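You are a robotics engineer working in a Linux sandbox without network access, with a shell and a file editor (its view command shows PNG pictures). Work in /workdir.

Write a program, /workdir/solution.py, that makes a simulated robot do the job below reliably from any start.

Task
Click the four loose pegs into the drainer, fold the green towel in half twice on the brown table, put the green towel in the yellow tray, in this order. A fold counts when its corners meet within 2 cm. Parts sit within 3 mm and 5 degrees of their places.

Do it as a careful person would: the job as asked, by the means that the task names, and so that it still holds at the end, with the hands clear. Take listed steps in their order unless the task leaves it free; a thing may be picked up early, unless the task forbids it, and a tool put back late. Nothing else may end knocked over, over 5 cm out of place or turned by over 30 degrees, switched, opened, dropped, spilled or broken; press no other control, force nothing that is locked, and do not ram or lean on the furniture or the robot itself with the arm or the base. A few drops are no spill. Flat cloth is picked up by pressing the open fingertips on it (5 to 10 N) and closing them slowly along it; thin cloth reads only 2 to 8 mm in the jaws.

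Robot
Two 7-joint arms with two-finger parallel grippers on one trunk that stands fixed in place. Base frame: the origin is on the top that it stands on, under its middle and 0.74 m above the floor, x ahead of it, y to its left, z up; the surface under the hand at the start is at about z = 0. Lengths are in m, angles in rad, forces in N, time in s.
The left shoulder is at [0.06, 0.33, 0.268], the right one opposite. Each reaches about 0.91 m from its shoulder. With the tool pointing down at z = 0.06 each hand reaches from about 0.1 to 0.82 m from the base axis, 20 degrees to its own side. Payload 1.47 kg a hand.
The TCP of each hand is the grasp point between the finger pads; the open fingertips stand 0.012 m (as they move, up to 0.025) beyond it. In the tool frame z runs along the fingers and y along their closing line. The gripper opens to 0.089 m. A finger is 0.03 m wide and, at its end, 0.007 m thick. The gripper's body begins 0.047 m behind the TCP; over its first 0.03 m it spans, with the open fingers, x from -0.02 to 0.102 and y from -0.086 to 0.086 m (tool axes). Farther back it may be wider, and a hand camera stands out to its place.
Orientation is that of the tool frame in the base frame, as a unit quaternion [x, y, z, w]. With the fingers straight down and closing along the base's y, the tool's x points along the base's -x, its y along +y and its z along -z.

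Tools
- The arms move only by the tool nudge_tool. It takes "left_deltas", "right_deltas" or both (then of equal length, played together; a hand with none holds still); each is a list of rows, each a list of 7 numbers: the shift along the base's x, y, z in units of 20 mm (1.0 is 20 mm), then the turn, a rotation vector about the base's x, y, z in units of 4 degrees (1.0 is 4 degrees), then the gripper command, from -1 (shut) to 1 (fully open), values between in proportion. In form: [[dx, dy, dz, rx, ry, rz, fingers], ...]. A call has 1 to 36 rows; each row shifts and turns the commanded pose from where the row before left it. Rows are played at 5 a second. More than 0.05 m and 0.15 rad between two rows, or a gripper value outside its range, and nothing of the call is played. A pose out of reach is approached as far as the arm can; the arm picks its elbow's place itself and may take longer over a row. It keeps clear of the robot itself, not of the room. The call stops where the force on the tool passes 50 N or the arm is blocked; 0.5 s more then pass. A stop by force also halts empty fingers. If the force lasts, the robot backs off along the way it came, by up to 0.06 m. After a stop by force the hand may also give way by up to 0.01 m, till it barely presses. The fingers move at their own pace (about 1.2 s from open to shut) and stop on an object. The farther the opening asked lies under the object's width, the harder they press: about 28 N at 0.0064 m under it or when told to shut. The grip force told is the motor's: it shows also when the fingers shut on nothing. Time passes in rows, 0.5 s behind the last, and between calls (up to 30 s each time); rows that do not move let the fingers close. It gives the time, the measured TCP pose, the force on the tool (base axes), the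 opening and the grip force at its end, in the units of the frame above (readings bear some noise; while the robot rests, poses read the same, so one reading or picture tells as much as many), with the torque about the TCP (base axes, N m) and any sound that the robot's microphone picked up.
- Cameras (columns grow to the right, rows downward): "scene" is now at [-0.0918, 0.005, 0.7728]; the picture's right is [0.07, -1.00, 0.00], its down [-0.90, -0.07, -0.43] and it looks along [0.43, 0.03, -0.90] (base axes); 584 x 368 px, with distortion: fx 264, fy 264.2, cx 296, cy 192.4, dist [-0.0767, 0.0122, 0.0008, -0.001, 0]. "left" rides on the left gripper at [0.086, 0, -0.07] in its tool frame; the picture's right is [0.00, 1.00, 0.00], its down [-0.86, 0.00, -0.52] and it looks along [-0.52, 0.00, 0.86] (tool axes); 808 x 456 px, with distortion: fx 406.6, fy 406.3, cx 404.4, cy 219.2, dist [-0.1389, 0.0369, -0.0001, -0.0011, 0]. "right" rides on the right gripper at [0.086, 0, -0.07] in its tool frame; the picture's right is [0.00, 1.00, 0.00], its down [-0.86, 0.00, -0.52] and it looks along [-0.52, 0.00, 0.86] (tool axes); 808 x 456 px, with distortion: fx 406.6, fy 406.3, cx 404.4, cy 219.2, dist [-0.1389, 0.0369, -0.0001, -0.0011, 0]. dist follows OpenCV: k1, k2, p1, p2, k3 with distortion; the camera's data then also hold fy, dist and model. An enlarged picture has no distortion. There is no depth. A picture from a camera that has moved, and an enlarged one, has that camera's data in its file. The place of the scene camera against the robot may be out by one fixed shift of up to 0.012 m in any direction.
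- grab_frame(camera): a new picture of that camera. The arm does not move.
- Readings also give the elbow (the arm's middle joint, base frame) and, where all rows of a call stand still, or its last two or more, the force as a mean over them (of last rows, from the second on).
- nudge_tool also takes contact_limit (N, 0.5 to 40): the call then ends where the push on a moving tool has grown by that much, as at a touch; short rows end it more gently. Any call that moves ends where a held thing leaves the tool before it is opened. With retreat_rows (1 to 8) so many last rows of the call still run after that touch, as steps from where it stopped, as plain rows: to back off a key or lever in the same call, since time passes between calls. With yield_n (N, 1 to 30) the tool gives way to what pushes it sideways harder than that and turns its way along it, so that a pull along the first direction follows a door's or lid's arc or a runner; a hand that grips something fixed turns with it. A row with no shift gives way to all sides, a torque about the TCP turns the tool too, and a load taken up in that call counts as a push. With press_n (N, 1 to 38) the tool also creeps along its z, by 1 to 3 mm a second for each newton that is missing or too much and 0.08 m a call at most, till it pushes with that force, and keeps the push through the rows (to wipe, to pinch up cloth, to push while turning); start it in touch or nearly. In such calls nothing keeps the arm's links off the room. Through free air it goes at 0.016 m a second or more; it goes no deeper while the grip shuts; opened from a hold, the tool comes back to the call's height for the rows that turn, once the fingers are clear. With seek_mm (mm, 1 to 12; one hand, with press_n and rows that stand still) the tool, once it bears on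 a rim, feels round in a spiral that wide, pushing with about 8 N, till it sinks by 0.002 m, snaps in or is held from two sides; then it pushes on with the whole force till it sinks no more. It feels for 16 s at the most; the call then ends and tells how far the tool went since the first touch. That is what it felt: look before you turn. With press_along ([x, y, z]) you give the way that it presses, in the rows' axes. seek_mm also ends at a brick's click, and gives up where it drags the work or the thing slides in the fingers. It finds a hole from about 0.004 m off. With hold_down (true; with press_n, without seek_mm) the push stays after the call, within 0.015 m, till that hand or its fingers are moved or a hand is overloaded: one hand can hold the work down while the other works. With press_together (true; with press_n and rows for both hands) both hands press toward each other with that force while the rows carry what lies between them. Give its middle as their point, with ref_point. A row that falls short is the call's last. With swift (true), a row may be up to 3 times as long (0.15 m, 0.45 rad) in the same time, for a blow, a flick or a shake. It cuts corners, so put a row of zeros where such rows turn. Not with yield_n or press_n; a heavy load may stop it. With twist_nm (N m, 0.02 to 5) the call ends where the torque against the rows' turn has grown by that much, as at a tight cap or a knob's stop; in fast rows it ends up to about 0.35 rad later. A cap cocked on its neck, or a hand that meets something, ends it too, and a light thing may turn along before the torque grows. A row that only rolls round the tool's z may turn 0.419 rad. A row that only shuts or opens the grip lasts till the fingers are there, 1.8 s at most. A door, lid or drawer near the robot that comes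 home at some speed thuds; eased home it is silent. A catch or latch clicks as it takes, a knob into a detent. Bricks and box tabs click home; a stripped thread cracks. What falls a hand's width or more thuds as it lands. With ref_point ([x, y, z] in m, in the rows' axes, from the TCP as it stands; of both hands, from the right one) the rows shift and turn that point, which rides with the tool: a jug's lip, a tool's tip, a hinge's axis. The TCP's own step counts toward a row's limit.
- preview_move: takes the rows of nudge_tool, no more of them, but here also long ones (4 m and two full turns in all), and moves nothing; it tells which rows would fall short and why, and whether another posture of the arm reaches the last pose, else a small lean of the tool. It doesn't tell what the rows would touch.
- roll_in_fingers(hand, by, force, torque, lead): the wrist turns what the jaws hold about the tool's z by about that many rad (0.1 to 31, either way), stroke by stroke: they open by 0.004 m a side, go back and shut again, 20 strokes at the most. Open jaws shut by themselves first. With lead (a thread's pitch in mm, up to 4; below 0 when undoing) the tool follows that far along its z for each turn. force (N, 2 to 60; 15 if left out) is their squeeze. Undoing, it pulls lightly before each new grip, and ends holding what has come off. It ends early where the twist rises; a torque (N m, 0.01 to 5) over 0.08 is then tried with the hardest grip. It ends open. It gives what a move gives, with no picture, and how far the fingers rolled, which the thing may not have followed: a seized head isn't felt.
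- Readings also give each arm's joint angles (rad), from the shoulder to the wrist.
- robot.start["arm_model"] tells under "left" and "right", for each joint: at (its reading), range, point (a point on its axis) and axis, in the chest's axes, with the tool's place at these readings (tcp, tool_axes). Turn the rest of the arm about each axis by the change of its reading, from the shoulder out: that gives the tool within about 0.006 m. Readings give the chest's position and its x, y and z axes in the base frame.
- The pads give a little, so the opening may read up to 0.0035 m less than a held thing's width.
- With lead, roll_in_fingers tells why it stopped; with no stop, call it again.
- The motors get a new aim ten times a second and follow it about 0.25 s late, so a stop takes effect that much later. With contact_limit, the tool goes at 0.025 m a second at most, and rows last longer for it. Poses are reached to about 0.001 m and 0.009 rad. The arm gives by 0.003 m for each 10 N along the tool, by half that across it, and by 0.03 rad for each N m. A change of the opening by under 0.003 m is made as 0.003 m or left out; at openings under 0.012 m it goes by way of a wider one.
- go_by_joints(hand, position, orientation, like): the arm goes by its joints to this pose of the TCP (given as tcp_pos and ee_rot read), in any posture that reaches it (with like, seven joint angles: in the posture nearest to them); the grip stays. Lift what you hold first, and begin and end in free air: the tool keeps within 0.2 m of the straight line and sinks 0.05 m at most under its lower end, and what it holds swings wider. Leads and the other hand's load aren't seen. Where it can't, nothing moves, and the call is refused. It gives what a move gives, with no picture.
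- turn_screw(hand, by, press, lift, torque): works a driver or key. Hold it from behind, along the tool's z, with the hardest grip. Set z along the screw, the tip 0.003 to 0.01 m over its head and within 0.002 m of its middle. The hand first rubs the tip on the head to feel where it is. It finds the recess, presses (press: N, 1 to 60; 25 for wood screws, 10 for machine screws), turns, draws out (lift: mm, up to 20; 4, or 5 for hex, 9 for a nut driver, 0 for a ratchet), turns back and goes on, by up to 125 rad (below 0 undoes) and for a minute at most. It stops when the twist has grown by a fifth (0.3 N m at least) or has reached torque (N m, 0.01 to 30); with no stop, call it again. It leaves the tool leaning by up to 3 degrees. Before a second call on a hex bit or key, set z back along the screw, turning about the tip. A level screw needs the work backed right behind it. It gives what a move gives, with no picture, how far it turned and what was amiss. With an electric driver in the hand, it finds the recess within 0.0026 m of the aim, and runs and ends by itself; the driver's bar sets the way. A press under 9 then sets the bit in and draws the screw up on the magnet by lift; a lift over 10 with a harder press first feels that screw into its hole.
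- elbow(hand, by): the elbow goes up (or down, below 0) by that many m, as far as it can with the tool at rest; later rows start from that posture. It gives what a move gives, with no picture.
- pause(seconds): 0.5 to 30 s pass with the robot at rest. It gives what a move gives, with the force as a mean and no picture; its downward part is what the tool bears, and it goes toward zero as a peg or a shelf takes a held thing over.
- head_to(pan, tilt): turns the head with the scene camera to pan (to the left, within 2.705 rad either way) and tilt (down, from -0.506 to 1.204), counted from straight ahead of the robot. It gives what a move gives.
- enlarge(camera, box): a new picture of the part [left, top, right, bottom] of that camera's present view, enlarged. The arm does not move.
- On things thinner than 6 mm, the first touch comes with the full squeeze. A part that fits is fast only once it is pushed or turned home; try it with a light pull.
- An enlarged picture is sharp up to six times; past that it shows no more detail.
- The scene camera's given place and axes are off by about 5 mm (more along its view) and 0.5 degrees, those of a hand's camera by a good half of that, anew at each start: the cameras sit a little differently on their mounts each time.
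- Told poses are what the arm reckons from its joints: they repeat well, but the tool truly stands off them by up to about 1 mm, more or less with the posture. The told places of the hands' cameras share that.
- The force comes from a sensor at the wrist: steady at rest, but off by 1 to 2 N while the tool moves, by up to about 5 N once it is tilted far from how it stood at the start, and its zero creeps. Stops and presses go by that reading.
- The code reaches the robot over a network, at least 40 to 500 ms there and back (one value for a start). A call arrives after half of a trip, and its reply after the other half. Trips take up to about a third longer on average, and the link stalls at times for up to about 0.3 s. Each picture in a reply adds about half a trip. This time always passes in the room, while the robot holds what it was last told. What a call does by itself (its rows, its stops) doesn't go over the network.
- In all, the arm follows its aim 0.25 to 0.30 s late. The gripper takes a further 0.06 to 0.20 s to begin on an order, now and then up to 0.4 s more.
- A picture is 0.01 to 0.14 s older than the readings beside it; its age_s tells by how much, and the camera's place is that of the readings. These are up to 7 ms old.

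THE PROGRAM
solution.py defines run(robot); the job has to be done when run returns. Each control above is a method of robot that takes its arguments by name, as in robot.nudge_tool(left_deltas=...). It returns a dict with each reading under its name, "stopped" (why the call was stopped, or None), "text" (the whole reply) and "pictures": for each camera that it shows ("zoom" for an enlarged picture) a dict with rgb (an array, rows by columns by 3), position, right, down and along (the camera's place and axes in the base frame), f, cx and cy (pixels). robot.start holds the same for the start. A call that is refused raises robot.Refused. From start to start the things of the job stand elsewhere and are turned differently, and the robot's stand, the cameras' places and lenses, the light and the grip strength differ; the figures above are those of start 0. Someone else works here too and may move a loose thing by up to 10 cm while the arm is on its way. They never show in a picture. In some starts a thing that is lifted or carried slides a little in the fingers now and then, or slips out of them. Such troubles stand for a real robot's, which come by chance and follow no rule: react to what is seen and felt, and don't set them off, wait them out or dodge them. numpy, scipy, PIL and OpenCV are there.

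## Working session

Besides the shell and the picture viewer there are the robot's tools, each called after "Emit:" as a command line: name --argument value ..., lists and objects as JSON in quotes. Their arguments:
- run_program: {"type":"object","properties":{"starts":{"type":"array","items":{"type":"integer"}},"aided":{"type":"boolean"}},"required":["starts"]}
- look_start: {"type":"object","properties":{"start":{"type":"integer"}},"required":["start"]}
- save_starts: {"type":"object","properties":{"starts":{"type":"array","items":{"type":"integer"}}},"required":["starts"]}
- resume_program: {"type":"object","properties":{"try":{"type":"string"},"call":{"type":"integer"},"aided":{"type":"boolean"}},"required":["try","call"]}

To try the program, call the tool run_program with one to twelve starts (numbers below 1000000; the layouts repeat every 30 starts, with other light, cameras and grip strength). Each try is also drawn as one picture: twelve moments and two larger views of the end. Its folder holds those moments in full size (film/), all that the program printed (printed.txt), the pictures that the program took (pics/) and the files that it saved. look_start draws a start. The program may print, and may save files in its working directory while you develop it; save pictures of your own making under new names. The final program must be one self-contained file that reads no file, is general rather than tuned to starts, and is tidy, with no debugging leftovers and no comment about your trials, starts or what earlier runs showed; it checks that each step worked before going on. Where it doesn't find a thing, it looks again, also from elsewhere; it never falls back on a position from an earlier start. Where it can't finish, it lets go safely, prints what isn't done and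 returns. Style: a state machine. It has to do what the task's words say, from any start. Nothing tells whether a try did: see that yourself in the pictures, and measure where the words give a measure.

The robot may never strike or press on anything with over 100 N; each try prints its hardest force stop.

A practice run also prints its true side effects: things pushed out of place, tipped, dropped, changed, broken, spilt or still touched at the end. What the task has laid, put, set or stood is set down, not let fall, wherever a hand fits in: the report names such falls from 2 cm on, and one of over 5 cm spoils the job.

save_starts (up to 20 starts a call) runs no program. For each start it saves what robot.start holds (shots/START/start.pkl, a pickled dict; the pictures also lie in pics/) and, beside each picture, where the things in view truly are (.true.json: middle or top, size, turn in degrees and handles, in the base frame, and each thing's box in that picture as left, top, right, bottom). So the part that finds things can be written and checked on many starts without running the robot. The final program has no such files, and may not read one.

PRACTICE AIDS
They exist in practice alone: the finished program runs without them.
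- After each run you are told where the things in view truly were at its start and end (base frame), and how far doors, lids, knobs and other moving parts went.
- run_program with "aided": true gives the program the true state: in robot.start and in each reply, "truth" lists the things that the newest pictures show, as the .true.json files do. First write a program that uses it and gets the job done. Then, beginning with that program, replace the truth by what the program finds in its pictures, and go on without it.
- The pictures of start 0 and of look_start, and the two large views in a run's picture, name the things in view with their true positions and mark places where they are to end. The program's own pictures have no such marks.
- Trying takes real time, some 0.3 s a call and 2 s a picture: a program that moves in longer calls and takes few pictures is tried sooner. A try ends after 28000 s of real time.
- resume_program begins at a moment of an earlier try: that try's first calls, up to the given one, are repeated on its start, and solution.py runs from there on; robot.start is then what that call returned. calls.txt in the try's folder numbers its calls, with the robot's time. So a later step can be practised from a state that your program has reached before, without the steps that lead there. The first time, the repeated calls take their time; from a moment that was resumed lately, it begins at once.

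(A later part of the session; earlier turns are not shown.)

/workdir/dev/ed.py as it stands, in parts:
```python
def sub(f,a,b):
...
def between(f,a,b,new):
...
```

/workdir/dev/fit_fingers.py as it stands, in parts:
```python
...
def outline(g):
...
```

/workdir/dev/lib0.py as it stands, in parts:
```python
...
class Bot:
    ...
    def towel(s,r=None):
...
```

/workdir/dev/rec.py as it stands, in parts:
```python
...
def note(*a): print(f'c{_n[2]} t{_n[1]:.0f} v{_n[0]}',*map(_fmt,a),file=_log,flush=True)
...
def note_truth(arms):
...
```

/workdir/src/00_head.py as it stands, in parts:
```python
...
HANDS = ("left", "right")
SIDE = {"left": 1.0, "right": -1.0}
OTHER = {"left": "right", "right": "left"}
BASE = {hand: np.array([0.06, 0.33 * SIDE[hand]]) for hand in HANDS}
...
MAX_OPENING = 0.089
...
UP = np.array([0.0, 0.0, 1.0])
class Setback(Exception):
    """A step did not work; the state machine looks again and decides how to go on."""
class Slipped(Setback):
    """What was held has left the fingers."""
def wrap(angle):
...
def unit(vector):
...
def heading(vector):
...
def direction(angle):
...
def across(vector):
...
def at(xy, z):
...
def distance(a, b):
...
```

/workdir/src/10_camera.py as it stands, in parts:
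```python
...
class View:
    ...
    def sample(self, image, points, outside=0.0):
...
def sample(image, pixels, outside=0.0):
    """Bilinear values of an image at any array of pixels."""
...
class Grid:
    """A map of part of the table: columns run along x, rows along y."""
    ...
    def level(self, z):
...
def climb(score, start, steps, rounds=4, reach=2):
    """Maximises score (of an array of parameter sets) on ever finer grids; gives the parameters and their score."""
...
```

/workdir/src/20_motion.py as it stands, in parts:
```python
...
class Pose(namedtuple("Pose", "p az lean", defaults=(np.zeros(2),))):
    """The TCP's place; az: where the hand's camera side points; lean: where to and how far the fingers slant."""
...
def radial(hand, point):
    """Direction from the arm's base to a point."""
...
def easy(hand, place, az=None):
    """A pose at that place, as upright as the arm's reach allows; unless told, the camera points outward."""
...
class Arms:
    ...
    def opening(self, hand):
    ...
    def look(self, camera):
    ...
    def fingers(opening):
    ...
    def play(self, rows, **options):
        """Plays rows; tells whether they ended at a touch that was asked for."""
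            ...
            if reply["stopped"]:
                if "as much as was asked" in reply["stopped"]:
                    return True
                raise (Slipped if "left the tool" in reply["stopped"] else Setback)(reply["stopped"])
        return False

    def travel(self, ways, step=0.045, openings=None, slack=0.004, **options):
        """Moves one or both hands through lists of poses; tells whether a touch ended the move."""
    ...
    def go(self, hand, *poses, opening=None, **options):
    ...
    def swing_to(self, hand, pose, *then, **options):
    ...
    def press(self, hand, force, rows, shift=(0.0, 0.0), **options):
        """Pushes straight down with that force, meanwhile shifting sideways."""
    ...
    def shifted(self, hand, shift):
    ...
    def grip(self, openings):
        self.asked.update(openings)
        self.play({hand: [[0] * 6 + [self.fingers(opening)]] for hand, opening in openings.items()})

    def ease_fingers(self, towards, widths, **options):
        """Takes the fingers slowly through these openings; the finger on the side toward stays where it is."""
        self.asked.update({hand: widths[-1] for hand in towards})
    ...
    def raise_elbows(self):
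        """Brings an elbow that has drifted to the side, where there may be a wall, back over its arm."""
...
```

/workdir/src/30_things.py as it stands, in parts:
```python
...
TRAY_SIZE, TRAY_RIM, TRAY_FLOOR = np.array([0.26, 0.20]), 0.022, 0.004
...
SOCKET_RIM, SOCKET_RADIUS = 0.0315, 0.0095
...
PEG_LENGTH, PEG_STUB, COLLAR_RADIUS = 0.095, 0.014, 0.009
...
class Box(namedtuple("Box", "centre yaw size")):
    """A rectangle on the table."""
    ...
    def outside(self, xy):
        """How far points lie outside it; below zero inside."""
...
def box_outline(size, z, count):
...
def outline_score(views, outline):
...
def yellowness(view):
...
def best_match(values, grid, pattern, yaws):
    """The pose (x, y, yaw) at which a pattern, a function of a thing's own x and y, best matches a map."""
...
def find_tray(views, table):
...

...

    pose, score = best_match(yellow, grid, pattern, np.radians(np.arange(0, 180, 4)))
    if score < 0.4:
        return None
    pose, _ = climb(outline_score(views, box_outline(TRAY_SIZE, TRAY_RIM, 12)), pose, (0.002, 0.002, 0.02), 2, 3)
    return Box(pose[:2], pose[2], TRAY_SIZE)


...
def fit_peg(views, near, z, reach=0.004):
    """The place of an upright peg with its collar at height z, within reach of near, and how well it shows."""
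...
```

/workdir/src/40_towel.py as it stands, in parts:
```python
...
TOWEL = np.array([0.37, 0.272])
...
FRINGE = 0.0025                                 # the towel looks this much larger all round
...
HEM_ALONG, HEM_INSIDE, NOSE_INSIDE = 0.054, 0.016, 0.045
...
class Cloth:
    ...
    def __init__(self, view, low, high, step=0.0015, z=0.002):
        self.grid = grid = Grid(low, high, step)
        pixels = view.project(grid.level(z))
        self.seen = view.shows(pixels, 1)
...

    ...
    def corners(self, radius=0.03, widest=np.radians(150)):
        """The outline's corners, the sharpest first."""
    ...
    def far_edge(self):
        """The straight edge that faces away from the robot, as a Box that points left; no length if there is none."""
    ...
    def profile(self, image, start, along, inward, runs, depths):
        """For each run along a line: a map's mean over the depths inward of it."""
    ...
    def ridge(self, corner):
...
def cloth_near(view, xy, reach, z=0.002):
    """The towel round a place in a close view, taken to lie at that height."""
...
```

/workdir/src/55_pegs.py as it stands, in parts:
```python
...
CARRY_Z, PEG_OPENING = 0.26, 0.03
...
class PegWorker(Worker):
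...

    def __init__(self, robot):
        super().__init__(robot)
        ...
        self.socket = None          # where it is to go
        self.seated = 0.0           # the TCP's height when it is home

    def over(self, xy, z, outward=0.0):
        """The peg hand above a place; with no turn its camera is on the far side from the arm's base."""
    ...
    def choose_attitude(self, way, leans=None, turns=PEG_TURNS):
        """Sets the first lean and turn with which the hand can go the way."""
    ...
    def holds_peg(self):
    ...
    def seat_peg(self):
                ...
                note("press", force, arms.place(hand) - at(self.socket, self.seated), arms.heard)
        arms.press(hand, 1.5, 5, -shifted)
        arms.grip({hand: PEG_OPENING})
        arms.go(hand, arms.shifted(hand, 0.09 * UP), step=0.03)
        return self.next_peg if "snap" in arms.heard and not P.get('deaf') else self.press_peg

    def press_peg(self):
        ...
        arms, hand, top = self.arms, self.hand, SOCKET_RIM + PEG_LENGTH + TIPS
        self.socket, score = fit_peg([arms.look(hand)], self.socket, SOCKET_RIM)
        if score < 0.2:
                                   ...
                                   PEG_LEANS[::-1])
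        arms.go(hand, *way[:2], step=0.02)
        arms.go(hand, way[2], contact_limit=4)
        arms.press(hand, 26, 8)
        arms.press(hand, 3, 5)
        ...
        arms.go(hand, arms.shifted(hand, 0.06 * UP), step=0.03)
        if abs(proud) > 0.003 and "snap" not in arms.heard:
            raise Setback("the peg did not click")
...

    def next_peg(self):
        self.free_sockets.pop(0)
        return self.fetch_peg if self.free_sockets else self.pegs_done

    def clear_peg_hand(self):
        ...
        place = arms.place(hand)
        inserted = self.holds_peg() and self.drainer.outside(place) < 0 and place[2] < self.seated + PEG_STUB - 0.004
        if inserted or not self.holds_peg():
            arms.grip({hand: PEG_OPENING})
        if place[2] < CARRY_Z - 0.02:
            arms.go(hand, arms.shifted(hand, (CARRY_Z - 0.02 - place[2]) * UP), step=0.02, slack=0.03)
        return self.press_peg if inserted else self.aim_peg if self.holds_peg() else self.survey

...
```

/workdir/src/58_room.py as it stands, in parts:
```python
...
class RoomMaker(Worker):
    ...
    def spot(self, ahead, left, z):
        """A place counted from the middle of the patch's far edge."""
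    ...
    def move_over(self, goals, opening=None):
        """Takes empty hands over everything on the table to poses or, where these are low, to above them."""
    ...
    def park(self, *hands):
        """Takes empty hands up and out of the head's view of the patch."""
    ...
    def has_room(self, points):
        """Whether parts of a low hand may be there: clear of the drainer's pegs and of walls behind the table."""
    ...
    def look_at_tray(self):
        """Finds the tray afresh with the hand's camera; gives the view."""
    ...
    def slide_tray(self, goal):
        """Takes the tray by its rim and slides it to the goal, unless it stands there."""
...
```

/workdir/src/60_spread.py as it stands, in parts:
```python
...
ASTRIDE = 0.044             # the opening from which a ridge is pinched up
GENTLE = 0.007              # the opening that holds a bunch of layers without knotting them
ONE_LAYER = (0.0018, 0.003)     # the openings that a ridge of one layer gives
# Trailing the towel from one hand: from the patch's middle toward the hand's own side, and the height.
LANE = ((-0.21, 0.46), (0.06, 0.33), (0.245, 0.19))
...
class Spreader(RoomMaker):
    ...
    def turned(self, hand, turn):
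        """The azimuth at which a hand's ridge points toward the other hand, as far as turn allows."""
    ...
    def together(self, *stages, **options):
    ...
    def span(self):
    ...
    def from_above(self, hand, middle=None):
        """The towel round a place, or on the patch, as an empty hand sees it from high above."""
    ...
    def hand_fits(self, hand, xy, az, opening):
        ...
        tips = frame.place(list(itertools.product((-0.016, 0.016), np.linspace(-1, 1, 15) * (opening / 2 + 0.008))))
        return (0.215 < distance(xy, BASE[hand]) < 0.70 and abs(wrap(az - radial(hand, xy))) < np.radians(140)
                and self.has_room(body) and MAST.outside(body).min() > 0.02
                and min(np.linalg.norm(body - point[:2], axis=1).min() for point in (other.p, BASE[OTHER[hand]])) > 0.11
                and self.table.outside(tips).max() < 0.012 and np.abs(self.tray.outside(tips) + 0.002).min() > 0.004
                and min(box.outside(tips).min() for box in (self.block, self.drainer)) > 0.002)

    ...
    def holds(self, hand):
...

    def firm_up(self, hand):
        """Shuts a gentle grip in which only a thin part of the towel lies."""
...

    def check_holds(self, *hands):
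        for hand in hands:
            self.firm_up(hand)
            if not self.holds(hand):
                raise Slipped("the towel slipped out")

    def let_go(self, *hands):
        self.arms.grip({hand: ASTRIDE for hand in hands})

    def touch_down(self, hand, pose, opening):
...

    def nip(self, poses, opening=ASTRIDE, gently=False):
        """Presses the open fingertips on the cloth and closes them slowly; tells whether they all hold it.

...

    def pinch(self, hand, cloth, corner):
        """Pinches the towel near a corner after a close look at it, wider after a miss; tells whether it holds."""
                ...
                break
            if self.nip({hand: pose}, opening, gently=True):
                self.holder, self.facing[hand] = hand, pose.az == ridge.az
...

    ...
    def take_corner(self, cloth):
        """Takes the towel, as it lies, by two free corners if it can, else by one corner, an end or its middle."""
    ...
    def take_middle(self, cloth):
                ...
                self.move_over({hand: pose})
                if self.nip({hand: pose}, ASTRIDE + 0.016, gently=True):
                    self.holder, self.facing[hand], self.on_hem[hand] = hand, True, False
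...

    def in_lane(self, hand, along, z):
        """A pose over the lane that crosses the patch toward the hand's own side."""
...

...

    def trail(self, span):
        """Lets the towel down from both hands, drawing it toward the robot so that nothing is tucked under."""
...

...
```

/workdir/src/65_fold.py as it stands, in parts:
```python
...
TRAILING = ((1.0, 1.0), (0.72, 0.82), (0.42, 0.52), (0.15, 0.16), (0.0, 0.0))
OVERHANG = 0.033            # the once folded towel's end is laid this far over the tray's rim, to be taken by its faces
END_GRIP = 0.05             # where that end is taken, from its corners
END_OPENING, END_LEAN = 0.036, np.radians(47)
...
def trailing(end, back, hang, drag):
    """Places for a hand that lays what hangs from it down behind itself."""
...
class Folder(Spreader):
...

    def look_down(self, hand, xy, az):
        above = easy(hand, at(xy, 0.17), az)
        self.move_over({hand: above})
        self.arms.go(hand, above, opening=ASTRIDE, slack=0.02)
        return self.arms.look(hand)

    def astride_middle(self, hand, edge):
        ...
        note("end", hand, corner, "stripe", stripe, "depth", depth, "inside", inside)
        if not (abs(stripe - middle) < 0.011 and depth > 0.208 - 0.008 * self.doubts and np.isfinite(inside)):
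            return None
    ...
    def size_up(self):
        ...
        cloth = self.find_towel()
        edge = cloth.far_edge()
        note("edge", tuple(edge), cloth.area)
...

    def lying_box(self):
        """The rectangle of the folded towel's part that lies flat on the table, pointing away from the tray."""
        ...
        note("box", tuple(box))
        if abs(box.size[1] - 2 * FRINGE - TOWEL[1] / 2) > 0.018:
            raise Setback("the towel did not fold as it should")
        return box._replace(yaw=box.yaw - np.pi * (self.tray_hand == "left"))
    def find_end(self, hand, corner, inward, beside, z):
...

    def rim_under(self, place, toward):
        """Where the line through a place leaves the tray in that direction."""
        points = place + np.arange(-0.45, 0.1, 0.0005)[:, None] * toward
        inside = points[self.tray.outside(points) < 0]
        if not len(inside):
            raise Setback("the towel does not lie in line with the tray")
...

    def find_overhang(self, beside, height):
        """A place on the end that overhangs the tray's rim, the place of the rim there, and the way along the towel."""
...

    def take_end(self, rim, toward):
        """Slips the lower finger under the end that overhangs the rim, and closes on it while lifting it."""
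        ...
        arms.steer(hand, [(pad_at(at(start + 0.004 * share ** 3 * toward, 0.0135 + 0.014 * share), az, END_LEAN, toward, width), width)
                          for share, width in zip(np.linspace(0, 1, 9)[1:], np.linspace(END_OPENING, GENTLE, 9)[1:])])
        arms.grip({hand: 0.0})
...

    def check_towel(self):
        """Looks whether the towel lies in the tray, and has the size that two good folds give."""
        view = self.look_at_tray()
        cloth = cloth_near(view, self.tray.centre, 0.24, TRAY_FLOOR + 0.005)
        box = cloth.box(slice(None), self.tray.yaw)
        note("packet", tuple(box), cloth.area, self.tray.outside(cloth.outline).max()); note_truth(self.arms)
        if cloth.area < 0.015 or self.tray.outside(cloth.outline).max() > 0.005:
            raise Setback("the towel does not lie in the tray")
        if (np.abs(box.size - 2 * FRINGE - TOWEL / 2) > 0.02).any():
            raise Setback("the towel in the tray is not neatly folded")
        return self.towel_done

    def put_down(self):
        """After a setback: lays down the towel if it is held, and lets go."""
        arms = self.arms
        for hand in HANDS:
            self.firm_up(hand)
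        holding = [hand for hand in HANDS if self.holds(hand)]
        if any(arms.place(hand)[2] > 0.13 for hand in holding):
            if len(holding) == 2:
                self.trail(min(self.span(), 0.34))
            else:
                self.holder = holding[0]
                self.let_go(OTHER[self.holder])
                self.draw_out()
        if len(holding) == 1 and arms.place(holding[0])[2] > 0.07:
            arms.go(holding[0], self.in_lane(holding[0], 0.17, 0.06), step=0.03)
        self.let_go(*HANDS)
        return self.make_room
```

```bash
cd /workdir; cp -r src src_old_1610; cat dev/ed.py; cat > /tmp/e1.py <<'E'
import sys; sys.path.insert(0,'dev')
from ed import *
# ---- motion
sub('src/20_motion.py','''                if "as much as was asked" in reply["stopped"]:
                    return True
''','''                if "as much as was asked" in reply["stopped"] or ("seek_mm" in options and "sank" in reply["stopped"]):
                    return True
''')
sub('src/20_motion.py','''        self.asked.update(openings)
        self.play({hand: [[0] * 6 + [self.fingers(opening)]] for hand, opening in openings.items()})
''','''        self.asked.update(openings)
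        for _ in range(2):
            with contextlib.suppress(Slipped):
                return self.play({hand: [[0] * 6 + [self.fingers(opening)]] for hand, opening in openings.items()})
''')
# ---- things
sub('src/30_things.py','''    pose, score = best_match(yellow, grid, pattern, np.radians(np.arange(0, 180, 4)))
    if score < 0.4:
        return None
    pose, _ = climb(outline_score(views, box_outline(TRAY_SIZE, TRAY_RIM, 12)), pose, (0.002, 0.002, 0.02), 2, 3)
    return Box(pose[:2], pose[2], TRAY_SIZE)
''','''    pose, filled = best_match(yellow, grid, pattern, np.radians(np.arange(0, 180, 4)))
    rim = outline_score(views, box_outline(TRAY_SIZE, TRAY_RIM, 12))
    pose, outlined = climb(rim, pose, (0.003, 0.003, 0.025), 3, 5)
    return Box(pose[:2], pose[2], TRAY_SIZE) if filled > 0.4 or (filled > 0.12 and outlined > 0.35) else None
''')
sub('src/40_towel.py','''        self.grid = grid = Grid(low, high, step)
''','''        self.view = view
        self.grid = grid = Grid(low, high, step)
''')
# ---- pegs
sub('src/55_pegs.py','''        self.seated = 0.0           # the TCP's height when it is home
''','''        self.seated = 0.0           # the TCP's height when it is home
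        self.standing = False       # whether it has been let go in its socket, but isn't known to be fast
''')
sub('src/55_pegs.py','''        arms.press(hand, 1.5, 5, -shifted)
        arms.grip({hand: PEG_OPENING})
''','''        arms.press(hand, 1.5, 5, -shifted)
        self.standing = True
        arms.grip({hand: PEG_OPENING})
''')
between('src/55_pegs.py','        self.socket, score = fit_peg([arms.look(hand)], self.socket, SOCKET_RIM)','        arms.go(hand, *way[:2], step=0.02)\n        arms.go(hand, way[2], contact_limit=4)\n        arms.press(hand, 26','''        arms.go(hand, *self.choose_attitude(lambda: [self.over(self.socket, 0.21)]), step=0.03, opening=PEG_OPENING)
        place, score = fit_peg([arms.look(hand)], self.socket, SOCKET_RIM)
        note("standing", place, score)
        if score < 0.2:
            self.standing = False
            raise Setback("the peg does not stand in its socket")
        arms.grip({hand: 0.0})
        way = self.choose_attitude(lambda: [self.over(place, top + TIPS * (np.cos(self.lean) - 1) + rise, -TIPS * self.lean)
                                            for rise in (0.03, 0.012, -0.004)])
''')
sub('src/55_pegs.py','''        if abs(proud) > 0.003 and''','''        if abs(proud) > 0.003 and''')
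sub('src/55_pegs.py','''    def next_peg(self):
''','''    def next_peg(self):
        self.standing = False
''')
sub('src/55_pegs.py','''        inserted = self.holds_peg() and self.drainer.outside(place) < 0 and place[2] < self.seated + PEG_STUB - 0.004
        if inserted or not self.holds_peg():
''','''        self.standing |= bool(self.holds_peg() and self.drainer.outside(place) < 0
                              and place[2] < self.seated + PEG_STUB - 0.004)
        if self.standing or not self.holds_peg():
''')
sub('src/55_pegs.py','return self.press_peg if inserted else','return self.press_peg if self.standing else')
# ---- spread
f='src/60_spread.py'
sub(f,'''GENTLE = 0.007              # the opening that holds a bunch of layers without knotting them
''','''NEARLY_SHUT = 0.007         # the opening at which the outer layers of a bunch can still slide out
''')
between(f,'    def firm_up(self, hand):','    def let_go(','''    def check_holds(self, *hands):
        if not all(self.holds(hand) for hand in hands):
            raise Slipped("the towel slipped out")

''')
sub(f,'''        return (0.215 < distance(xy, BASE[hand]) < 0.70 and abs(wrap(az - radial(hand, xy))) < np.radians(140)
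                and self.has_room(body) and MAST.outside(body).min() > 0.02
                and min(np.linalg.norm(body - point[:2], axis=1).min() for point in (other.p, BASE[OTHER[hand]])) > 0.11
''','''        return (0.215 < distance(xy, BASE[hand]) < 0.70 and abs(wrap(az - radial(hand, xy))) < np.radians(160)
                and self.has_room(body) and MAST.outside(body).min() > 0.02
                and np.linalg.norm(body - other.p[:2], axis=1).min() > (0.11 if other.p[2] < 0.15 else 0.08)
                and np.linalg.norm(body - BASE[OTHER[hand]], axis=1).min() > 0.11
''')
between(f,'    def nip(self','    def pinch(self','''    def nip(self, poses, opening=ASTRIDE):
        """Presses the open fingertips on the cloth and closes them slowly; tells whether they all hold it."""
        arms = self.arms
        for hand, pose in poses.items():
            self.touch_down(hand, pose, opening)
        felt = [arms.place(h)[2] for h in poses]
        arms.ease_fingers(dict.fromkeys(poses, np.zeros(2)), [*np.arange(opening, 0.0115, -0.004), NEARLY_SHUT],
                          press_n=10, press_along=[0, 0, -1])
        felt += [arms.opening(h) for h in poses]
        for rise in (0.004, 0.03, 0.04):
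            with contextlib.suppress(Slipped):
                arms.travel({hand: [arms.shifted(hand, rise * UP)] for hand in poses}, step=0.02, slack=0.02)
            felt += [arms.opening(h) for h in poses]
            if len(poses) > 1 or all(arms.opening(hand) < NEARLY_SHUT + 0.001 for hand in poses):
                break
        arms.grip(dict.fromkeys(poses, 0.0))
        note("nipped", list(poses), felt, "w", [arms.opening(h) for h in poses], [arms.place(h) for h in poses])
        return all(arms.opening(hand) > ONE_LAYER[0] for hand in poses)

''')
sub(f,'self.nip({hand: pose}, opening, gently=True)','self.nip({hand: pose}, opening)')
sub(f,'self.nip({hand: pose}, ASTRIDE + 0.016, gently=True)','self.nip({hand: pose}, ASTRIDE + 0.016)')
between(f,'    def in_lane(self','    def trail(self','''    def in_lane(self, hand, along, z, turn=np.pi / 4):
        """A pose over the lane that crosses the patch toward the hand's own side, where the other hand reaches."""
        along = min(along, 0.485 - SIDE[hand] * self.mid)
        place = self.spot(-0.15, along * SIDE[hand], z)
        place[1] = np.clip(place[1], BASE[hand][1] - 0.66, BASE[hand][1] + 0.66)
        return easy(hand, place, self.turned(hand, turn))

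    def draw_out(self, turn=np.pi / 4):
        """Lifts the towel by the one hand that holds it, and trails it on to the table along that hand's lane."""
        arms, hand = self.arms, self.holder
        self.park(OTHER[hand])
        start, lane = arms.pose(hand), [self.in_lane(hand, *point, turn) for point in LANE]
        arms.go(hand, easy(hand, at(start.p + (lane[0].p - start.p) / 3, max(start.p[2], 0.38)), start.az), step=0.025)
        self.check_holds(hand)
        arms.raise_elbows()
        arms.swing_to(hand, lane[0], step=0.03, slack=0.03)
        arms.raise_elbows()
        arms.go(hand, *lane[1:], step=0.03)

    def take_tail(self):
        """The hanging towel ends in one of its corners: trails that on to the table and pinches it."""
        holder, picker = self.holder, OTHER[self.holder]
        for turn in np.radians([45, 80]):
            self.draw_out(turn)
            self.check_holds(holder)
            cloth = self.from_above(picker)
            ends = sorted(((SIDE[holder] * corner.tip[1] + 0.02 * corner.angle - 0.05 * cloth.ridge(corner).on_hem, corner)
                           for corner in cloth.corners()), key=lambda end: end[0])
            if any(self.pinch(picker, cloth, corner) for rank, corner in ends[:3] if rank < ends[0][0] + 0.07):
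                return self.open_up
            note("no tail")
        raise Setback("the towel's tail could not be pinched")

''')
# ---- folds
f='src/65_fold.py'
between(f,'OVERHANG = 0.033','END_GRIP = 0.05','''# The once folded towel's end is laid well over the tray's rim, then drawn back until it no longer droops.
LAID_OVER, OVERHANG = 0.028, 0.0115
''')
sub(f,'''        self.move_over({hand: above})
        self.arms.go(hand, above, opening=ASTRIDE, slack=0.02)
''','''        if distance(self.arms.place(hand), above.p) > 0.04:
            self.move_over({hand: above})
        self.arms.go(hand, above, opening=ASTRIDE, slack=0.02)
''')
between(f,'    def __init__(self, robot):','    def look_down(','')
sub(f,'depth > 0.208 - 0.008 * self.doubts and','depth > 0.212 and')
between(f,'        edge = cloth.far_edge()','    def lying_box(','''        patch = Grid(self.spot(-0.2, -0.19, 0.0)[:2], self.spot(0.0, 0.19, 0.0)[:2], 0.005)
        if cloth.view.sample(yellowness(cloth.view), patch.level(TRAY_RIM)).mean() > 0.03:
            raise Setback("the tray stands on the towel's patch")
        edge = cloth.far_edge()
        note("edge", tuple(edge), cloth.area)
        if abs(edge.size[0] - TOWEL[0]) < 0.025 and edge.size[1] > 0.25 and cloth.area > 0.068:
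            self.slide_tray(self.tray_aside)
            poses = {hand: self.astride_middle(hand, edge) for hand in HANDS}
            if all(poses.values()):
                if self.nip(poses):
                    return self.fold_once
                self.let_go(*HANDS)
                return self.size_up
            self.park(*HANDS)
        return self.take_corner(cloth)

    def fold_once(self):
        """Lifts the towel by its middle line and trails it down double, one end on the tray's rim."""
        arms, side = self.arms, SIDE[self.tray_hand]
        half = np.array([0.0, self.span() / 2 + 0.0015, 0.0])
        self.together({hand: easy(hand, at(arms.place(hand), 0.18), arms.pose(hand).az) for hand in HANDS}, step=0.015)
        arms.look("left")
        end = self.tray.centre - (0.05, side * (TRAY_SIZE[0] / 2 - LAID_OVER + HEM_INSIDE + half[1]))
        way = [{hand: easy(hand, place + SIDE[hand] * half + (hand == self.tray_hand) * 0.02 * UP, -SIDE[hand] * np.pi / 2)
                for hand in HANDS} for place in trailing(end, direction(0.0), TOWEL[1] / 2 + 0.013, 0.055)]
        way = [{hand: pose._replace(p=pose.p - at(TIPS * pose.lean, 0.0)) for hand, pose in stage.items()} for stage in way]
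        self.together(way[0], step=0.02)
        self.check_holds(*HANDS)
        self.together(*way[1:], step=0.012)
        self.check_holds(*HANDS)
        return self.draw_back

    def leave_fold(self, hand):
        """Opens a hand away from the fold that it holds, and lifts it off."""
        self.arms.ease_fingers({hand: direction(0.0)}, np.linspace(0.005, 0.054, 8))
        self.arms.go(hand, self.arms.shifted(hand, 0.05 * UP), step=0.025)

    def draw_back(self):
        """The hand at the towel's other end draws it back until a finger fits under the end on the rim."""
        arms, hand, puller = self.arms, self.tray_hand, OTHER[self.tray_hand]
        toward, corner = np.array([0.0, SIDE[puller]]), arms.place(hand)[:2] + (TOWEL[1] / 2, 0.0)
        self.leave_fold(hand)
        excess = 0.01
        for _ in range(4):
            arms.go(puller, arms.shifted(puller, at(excess * toward, 0.0)), step=0.005)
            excess = self.end_on_rim(corner, toward, END_GRIP, TRAY_RIM + 0.003)[2] - OVERHANG
            note_truth(arms)
            if excess < 0.0025:
                break
        self.leave_fold(puller)
        return self.fold_twice

''')
sub(f,'''        if abs(box.size[1] - 2 * FRINGE - TOWEL[1] / 2) > 0.018:
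''','''        width = np.median(cloth.profile(cloth.mask, box.centre, direction(box.yaw), across(direction(box.yaw)),
                                        np.linspace(-0.4, 0.4, 9) * box.size[0], np.arange(-0.15, 0.15, 0.001))) * 0.3
        note("width", width)
        if not 0.0 < width - TOWEL[1] / 2 < 0.022:
''')
between(f,'    def find_overhang(self','    def take_end(','''    def end_on_rim(self, near, toward, beside, height):
        """A place on the end that overhangs the rim, beside the corner near; the rim's place there; the overhang."""
        end = self.find_end(self.tray_hand, self.rim_under(near, toward, 0.02) - 0.015 * toward, toward, beside, height)
        rim = self.rim_under(end, toward)
        note("overhang", (rim - end) @ toward)
        if not 0.003 < (rim - end) @ toward < 0.04:
            raise Setback("the towel's end does not lie on the tray's rim")
        return end, rim, (rim - end) @ toward

    def find_overhang(self, beside, height):
        """The end and the rim as end_on_rim gives them, and the way along the towel."""
        self.park(OTHER[self.tray_hand])
        box = self.lying_box()
        toward = direction(box.yaw)
        corner = box.centre + box.size[1] / 2 * SIDE[self.tray_hand] * across(toward)
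        return *self.end_on_rim(corner, toward, beside, height)[:2], toward

''')
sub(f,'''    def rim_under(self, place, toward):
        """Where the line through a place leaves the tray in that direction."""
        points = place + np.arange(-0.45, 0.1, 0.0005)[:, None] * toward
        inside = points[self.tray.outside(points) < 0]
''','''    def rim_under(self, place, toward, beside=0.0):
        """Where the line through a place leaves the tray in that direction; it may pass that far beside the tray."""
        points = place + np.arange(-0.45, 0.1, 0.0005)[:, None] * toward
        inside = points[self.tray._replace(size=TRAY_SIZE + (0.0, 2 * beside)).outside(points) < 0]
''')
sub(f,'np.linspace(END_OPENING, GENTLE, 9)','np.linspace(END_OPENING, NEARLY_SHUT, 9)')
between(f,'    def check_towel(self','    def put_down(','''    def check_towel(self):
        """Looks whether the towel lies in the tray, and has the size that two good folds give."""
        arms, hand = self.arms, self.tray_hand
        view = self.look_at_tray()
        cloth = cloth_near(view, self.tray.centre, 0.24, TRAY_FLOOR + 0.005)
        box = cloth.box(slice(None), self.tray.yaw)
        note("packet", tuple(box), cloth.area, self.tray.outside(cloth.outline).max()); note_truth(self.arms)
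        if cloth.area < 0.015 or self.tray.outside(cloth.outline).max() > 0.005:
            raise Setback("the towel does not lie in the tray")
        outward = unit((1.0, -SIDE[hand]))
        stack = cloth.outline[np.argmax(cloth.outline @ outward)]
        self.look_down(hand, stack - (0.07, 0.0), 0.0)
        low = Pose(at(stack - 0.1 * outward, 0.075), heading(-outward))
        self.move_over({hand: low}, MAX_OPENING)
        arms.go(hand, low, step=0.03)
        arms.look(hand)
        if (np.abs(box.size - 2 * FRINGE - TOWEL / 2) > 0.02).any():
            raise Setback("the towel in the tray is not neatly folded")
        return self.towel_done

''')
s=open(f).read(); s=s[:s.index('    def put_down(')]+'''    def put_down(self):
        """After a setback: takes empty hands out of the way, lays down the towel if it is held, and lets go."""
        arms = self.arms
        holding = [hand for hand in HANDS if self.holds(hand)]
        for hand in HANDS:
            if hand not in holding:
                self.let_go(hand)
                arms.go(hand, arms.shifted(hand, (0.0, 0.04 * SIDE[hand] * (self.span() < 0.2), 0.03)), slack=1.0)
                self.park(hand)
        if len(holding) == 2 and any(arms.place(hand)[2] > 0.13 for hand in holding):
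            self.trail(min(self.span(), 0.34))
        elif len(holding) == 1 and arms.place(holding[0])[2] > 0.06:
            self.holder = holding[0]
            self.draw_out()
            arms.go(self.holder, self.in_lane(self.holder, 0.15, 0.05), step=0.03)
        self.let_go(*HANDS)
        return self.make_room
'''
open(f,'w').write(s)
E
python /tmp/e1.py; grep -n "GENTLE\|firm_up\|doubts\|OVERHANG" src/*.py; sed -n '/def press_peg/,/def next_peg/p' src/55_pegs.py; python dev/build.py dev/rec.py dev/x_cloth.py; python dev/mock3.py 2>&1 | tail -5; cat dev/mock3.py
```

```text
def sub(f,a,b):
    f='/workdir/'+f; s=open(f).read(); assert s.count(a)==1,(f,a,s.count(a)); open(f,'w').write(s.replace(a,b))
def between(f,a,b,new):
    f='/workdir/'+f; s=open(f).read(); assert s.count(a)==1,(f,a,s.count(a)); i=s.index(a); j=s.index(b,i) if b else len(s); open(f,'w').write(s[:i]+new+s[j:])
src/65_fold.py:6:LAID_OVER, OVERHANG = 0.028, 0.0115
src/65_fold.py:102:            excess = self.end_on_rim(corner, toward, END_GRIP, TRAY_RIM + 0.003)[2] - OVERHANG
    def press_peg(self):
        """No click was heard: pushes on the peg's top with shut fingers, and feels whether it is down."""
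        arms, hand, top = self.arms, self.hand, SOCKET_RIM + PEG_LENGTH + TIPS
        arms.go(hand, *self.choose_attitude(lambda: [self.over(self.socket, 0.21)]), step=0.03, opening=PEG_OPENING)
        place, score = fit_peg([arms.look(hand)], self.socket, SOCKET_RIM)
        note("standing", place, score)
        if score < 0.2:
            self.standing = False
            raise Setback("the peg does not stand in its socket")
        arms.grip({hand: 0.0})
        way = self.choose_attitude(lambda: [self.over(place, top + TIPS * (np.cos(self.lean) - 1) + rise, -TIPS * self.lean)
                                            for rise in (0.03, 0.012, -0.004)])
        arms.go(hand, *way[:2], step=0.02)
        arms.go(hand, way[2], contact_limit=4)
        arms.press(hand, 26, 8)
        arms.press(hand, 3, 5)
        proud = arms.place(hand)[2] - top
        note("proud", proud, arms.heard)
        arms.go(hand, arms.shifted(hand, 0.06 * UP), step=0.03)
        if abs(proud) > 0.003 and "snap" not in arms.heard:
            raise Setback("the peg did not click")
        return self.next_peg

    def next_peg(self):
c175 t0 v20 first [0.,0.,0.] 
c176 t0 v20 press 17 [0.,0.,0.] 
c177 t0 v20 press 23 [0.,0.,0.] 
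c183 t0 v21 standing [0.1948,-0.3052] 0

# dry run with a drawn flat towel / strip / packet: catches plain bugs in the fold states
import sys,os,pickle,runpy,numpy as np,cv2
src=open('/workdir/dev/mock.py').read().split('runpy.run_path')[0]; sys.argv=sys.argv[:1]+['25']; exec(src)
SV=surveys()[min(surveys())] if SV is None else SV
g=runpy.run_path('/workdir/solution.py'); globals().update({k:g[k] for k in('Box','View','CAMERA_AXES','CAMERA_PLACE','TRAY_SIZE')})
W=dict(towel=Box(np.array([.30,0.]),np.pi/2+.03,np.array([.375,.277])),tray=Box(np.array([.345,.365]),np.pi/2,TRAY_SIZE))
def render(p):
    v=View(p); px=np.stack(np.meshgrid(np.arange(v.size[0]),np.arange(v.size[1])),-1); im=np.zeros(v.rgb.shape,np.uint8)+np.uint8((170,125,85))
    im[W['tray'].outside(v.on_level(px,.022))<0]=(215,195,50); xy=v.on_level(px,.002); t=W['towel']; m=t.outside(xy)<0; im[m]=(50,130,80)
    im[m&(((t.local(xy)[...,1]+t.size[1]/2-.0025)%.068)<.010)]=(200,205,195); return dict(p,rgb=im)
class R2(Robot):
    def grab_frame(s,camera):
        p=dict(Robot.grab_frame(s,camera)['pictures'][camera])
        if camera!='scene':
            r=R.from_quat(s.r[camera+'_ee_rot']); p['position']=s.r[camera+'_tcp_pos']+r.apply(CAMERA_PLACE); p['right'],p['down'],p['along']=r.apply(CAMERA_AXES)
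        return dict(pictures={camera:render(p)})
j=g['Dev'](R2()); j.table=Box(np.array([.115,0.]),0.,g['TABLE_SIZE']); j.tray=W['tray']; j.drainer=Box(np.array([.175,-.3]),0.,g['PLATE_SIZE']); j.block=Box(np.array([.38,-.35]),0.,g['BLOCK_SIZE']); j.head_view=j.arms.look('scene')
st=j.make_room; W['tray']=Box(np.array([.343,.36]),np.pi/2,TRAY_SIZE); j.tray=W['tray']
for k in range(9):
    print(st.__name__)
    if st.__name__=='fold_twice': W['towel']=Box(np.array([.335,.063]),np.pi/2,np.array([.375,.141]))
    if st.__name__=='carry': W['towel']=Box(np.array([.335,.158]),np.pi/2,np.array([.185,.141]))
    if st.__name__=='check_towel': W['towel']=Box(W['tray'].centre,np.pi/2,np.array([.185,.141]))
    try: st=st()
    except g['Setback'] as e: print(e); st={'fold_twice':j.carry,'carry':j.check_towel}.get(st.__name__)
    if st is None: break
W['towel']=Box(np.array([.30,0.]),np.pi/2+.45,np.array([.375,.277])); j.socket=j.peg_from=np.array([.2,-.3]); j.seated=.124; j.free_sockets=[1,2]; j.hand='right'
def take_middle(): return j.take_middle(j.find_towel())
for st in (j.size_up,j.take_tail,j.open_up,j.take_ear,j.put_down,take_middle,j.give_up,j.seat_peg,j.press_peg,j.clear_peg_hand,j.put_peg_back,j.next_peg):
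    try: print(st.__name__,getattr(st(),'__name__',None))
    except g['Setback'] as e: print(st.__name__,e)
print(open('log.txt').read()[-3800:])
```

```bash
cd /workdir; sed -i "s/    if st.__name__=='fold_twice': W/    if st.__name__=='draw_back': W/; s/np.array(\[.335,.063\])/np.array([.37,.057])/; s/for k in range(9)/for k in range(10)/" dev/mock3.py; python dev/mock3.py 2>&1 | cut -c1-160 | head -26; grep "overhang\|width" log.txt 2>/dev/null | head
```

```text
make_room
size_up
fold_once
draw_back
fold_twice
the folded towel's end was not found
carry
check_towel
towel_done
tidy_up
size_up open_up
take_tail open_up
open_up size_up
take_ear size_up
put_down make_room
take_middle take_tail
give_up None
seat_peg press_peg
press_peg the peg does not stand in its socket
clear_peg_hand survey
put_peg_back None
next_peg fetch_peg

c30 t0 v7 nipped (left right) (0.012 0.012 0.007 0.007 0.007 0.007) w (0.002 0.002) ([0.2949,0.1713,0.016] [0.3052,-0.1713,0.016])
c31 t0 v7 elbow right 0.09382 [0.025,-0.2409,0.5501] [0.025,-0.2409,0.5501] [0.,0.,0.]
c37 t0 v8 elbow right 0.09382 [0.025,-0.2409,0.5501] [0.025,-0.2409,0.5501] [0.,0.,0.]
```

```bash
cd /workdir; ls; wc -l src/*.py solution.py; tail -20 solution.py; cat dev/x_cloth.py
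```

```text
__pycache__
dev
pics
runs
shots
solution.py
src
src_old_1200
src_old_1310
src_old_1410
src_old_1520
src_old_1610
start0
view
    62 src/00_head.py
   164 src/10_camera.py
   231 src/20_motion.py
   202 src/30_things.py
   158 src/40_towel.py
    57 src/50_job.py
   196 src/55_pegs.py
   143 src/58_room.py
   284 src/60_spread.py
   261 src/65_fold.py
    64 src/90_run.py
  1907 solution.py
  3729 total
class Dev(Job):
    def trace(self,state):
        note('state',state.__name__,int(_tm.time()-_t0))
        d={k:_plain(v) for k,v in self.__dict__.items() if k not in('arms','head_view')}
        with open('states.pkl','ab') as f: _pk.dump(dict(call=_n[2],state=state.__name__,job=d,mount=self.arms.mount,asked=dict(self.arms.asked)),f)
        if state.__name__ in('put_down','clear_peg_hand'): self.arms.look('scene'); note_truth(self.arms)
        if state.__name__=='next_peg': P['deaf']=False
        if state.__name__ in STOP_AT: raise SystemExit
    def restore(self):
        s=_pk.loads(base64.b64decode(RESUME[min(RESUME,key=lambda t:abs(t-self.arms.reading['t']))])); _n[2]=s['call']
        self.__dict__.update({k:Box(*v[1]) if isinstance(v,tuple) and v[0]=='Box' else getattr(self,v[1]) if isinstance(v,tuple) and v[0]=='State' else v for k,v in s['job'].items()})
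        self.arms.mount,self.arms.asked=s['mount'],s['asked']
        self.arms.call('pause',seconds=.5); self.head_view=self.arms.look('scene'); return getattr(self,s['state'])
DEAF=0.0
def run(robot):
    rng=np.random.default_rng(int(robot.start['pictures']['scene']['rgb'].sum()) if not RESUME else 0); P['deaf']=rng.random()<DEAF
    j=Dev(robot)
    try: j.work(j.restore() if RESUME else j.begin)
    except SystemExit: pass
    except Exception: note(traceback.format_exc())
import time as _tm, traceback, base64; _t0=_tm.time()
RESUME=None; FORCE_REGRIP=False; P=dict(); TIME_LIMIT=640; STOP_AT=()
def _plain(v): return ('Box',tuple(v)) if isinstance(v,Box) else ('State',v.__name__) if callable(v) else v
class Dev(Job):
    def trace(self,state):
        note('state',state.__name__,int(_tm.time()-_t0))
        d={k:_plain(v) for k,v in self.__dict__.items() if k not in('arms','head_view')}
        with open('states.pkl','ab') as f: _pk.dump(dict(call=_n[2],state=state.__name__,job=d,mount=self.arms.mount,asked=dict(self.arms.asked)),f)
        if state.__name__ in('put_down','clear_peg_hand'): self.arms.look('scene'); note_truth(self.arms)
        if state.__name__=='next_peg': P['deaf']=False
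        if state.__name__ in STOP_AT: raise SystemExit
    def restore(self):
        s=_pk.loads(base64.b64decode(RESUME[min(RESUME,key=lambda t:abs(t-self.arms.reading['t']))])); _n[2]=s['call']
        self.__dict__.update({k:Box(*v[1]) if isinstance(v,tuple) and v[0]=='Box' else getattr(self,v[1]) if isinstance(v,tuple) and v[0]=='State' else v for k,v in s['job'].items()})
        self.arms.mount,self.arms.asked=s['mount'],s['asked']
        self.arms.call('pause',seconds=.5); self.head_view=self.arms.look('scene'); return getattr(self,s['state'])
DEAF=0.0
def run(robot):
    rng=np.random.default_rng(int(robot.start['pictures']['scene']['rgb'].sum()) if not RESUME else 0); P['deaf']=rng.random()<DEAF
    j=Dev(robot)
    try: j.work(j.restore() if RESUME else j.begin)
    except SystemExit: pass
    except Exception: note(traceback.format_exc())
```

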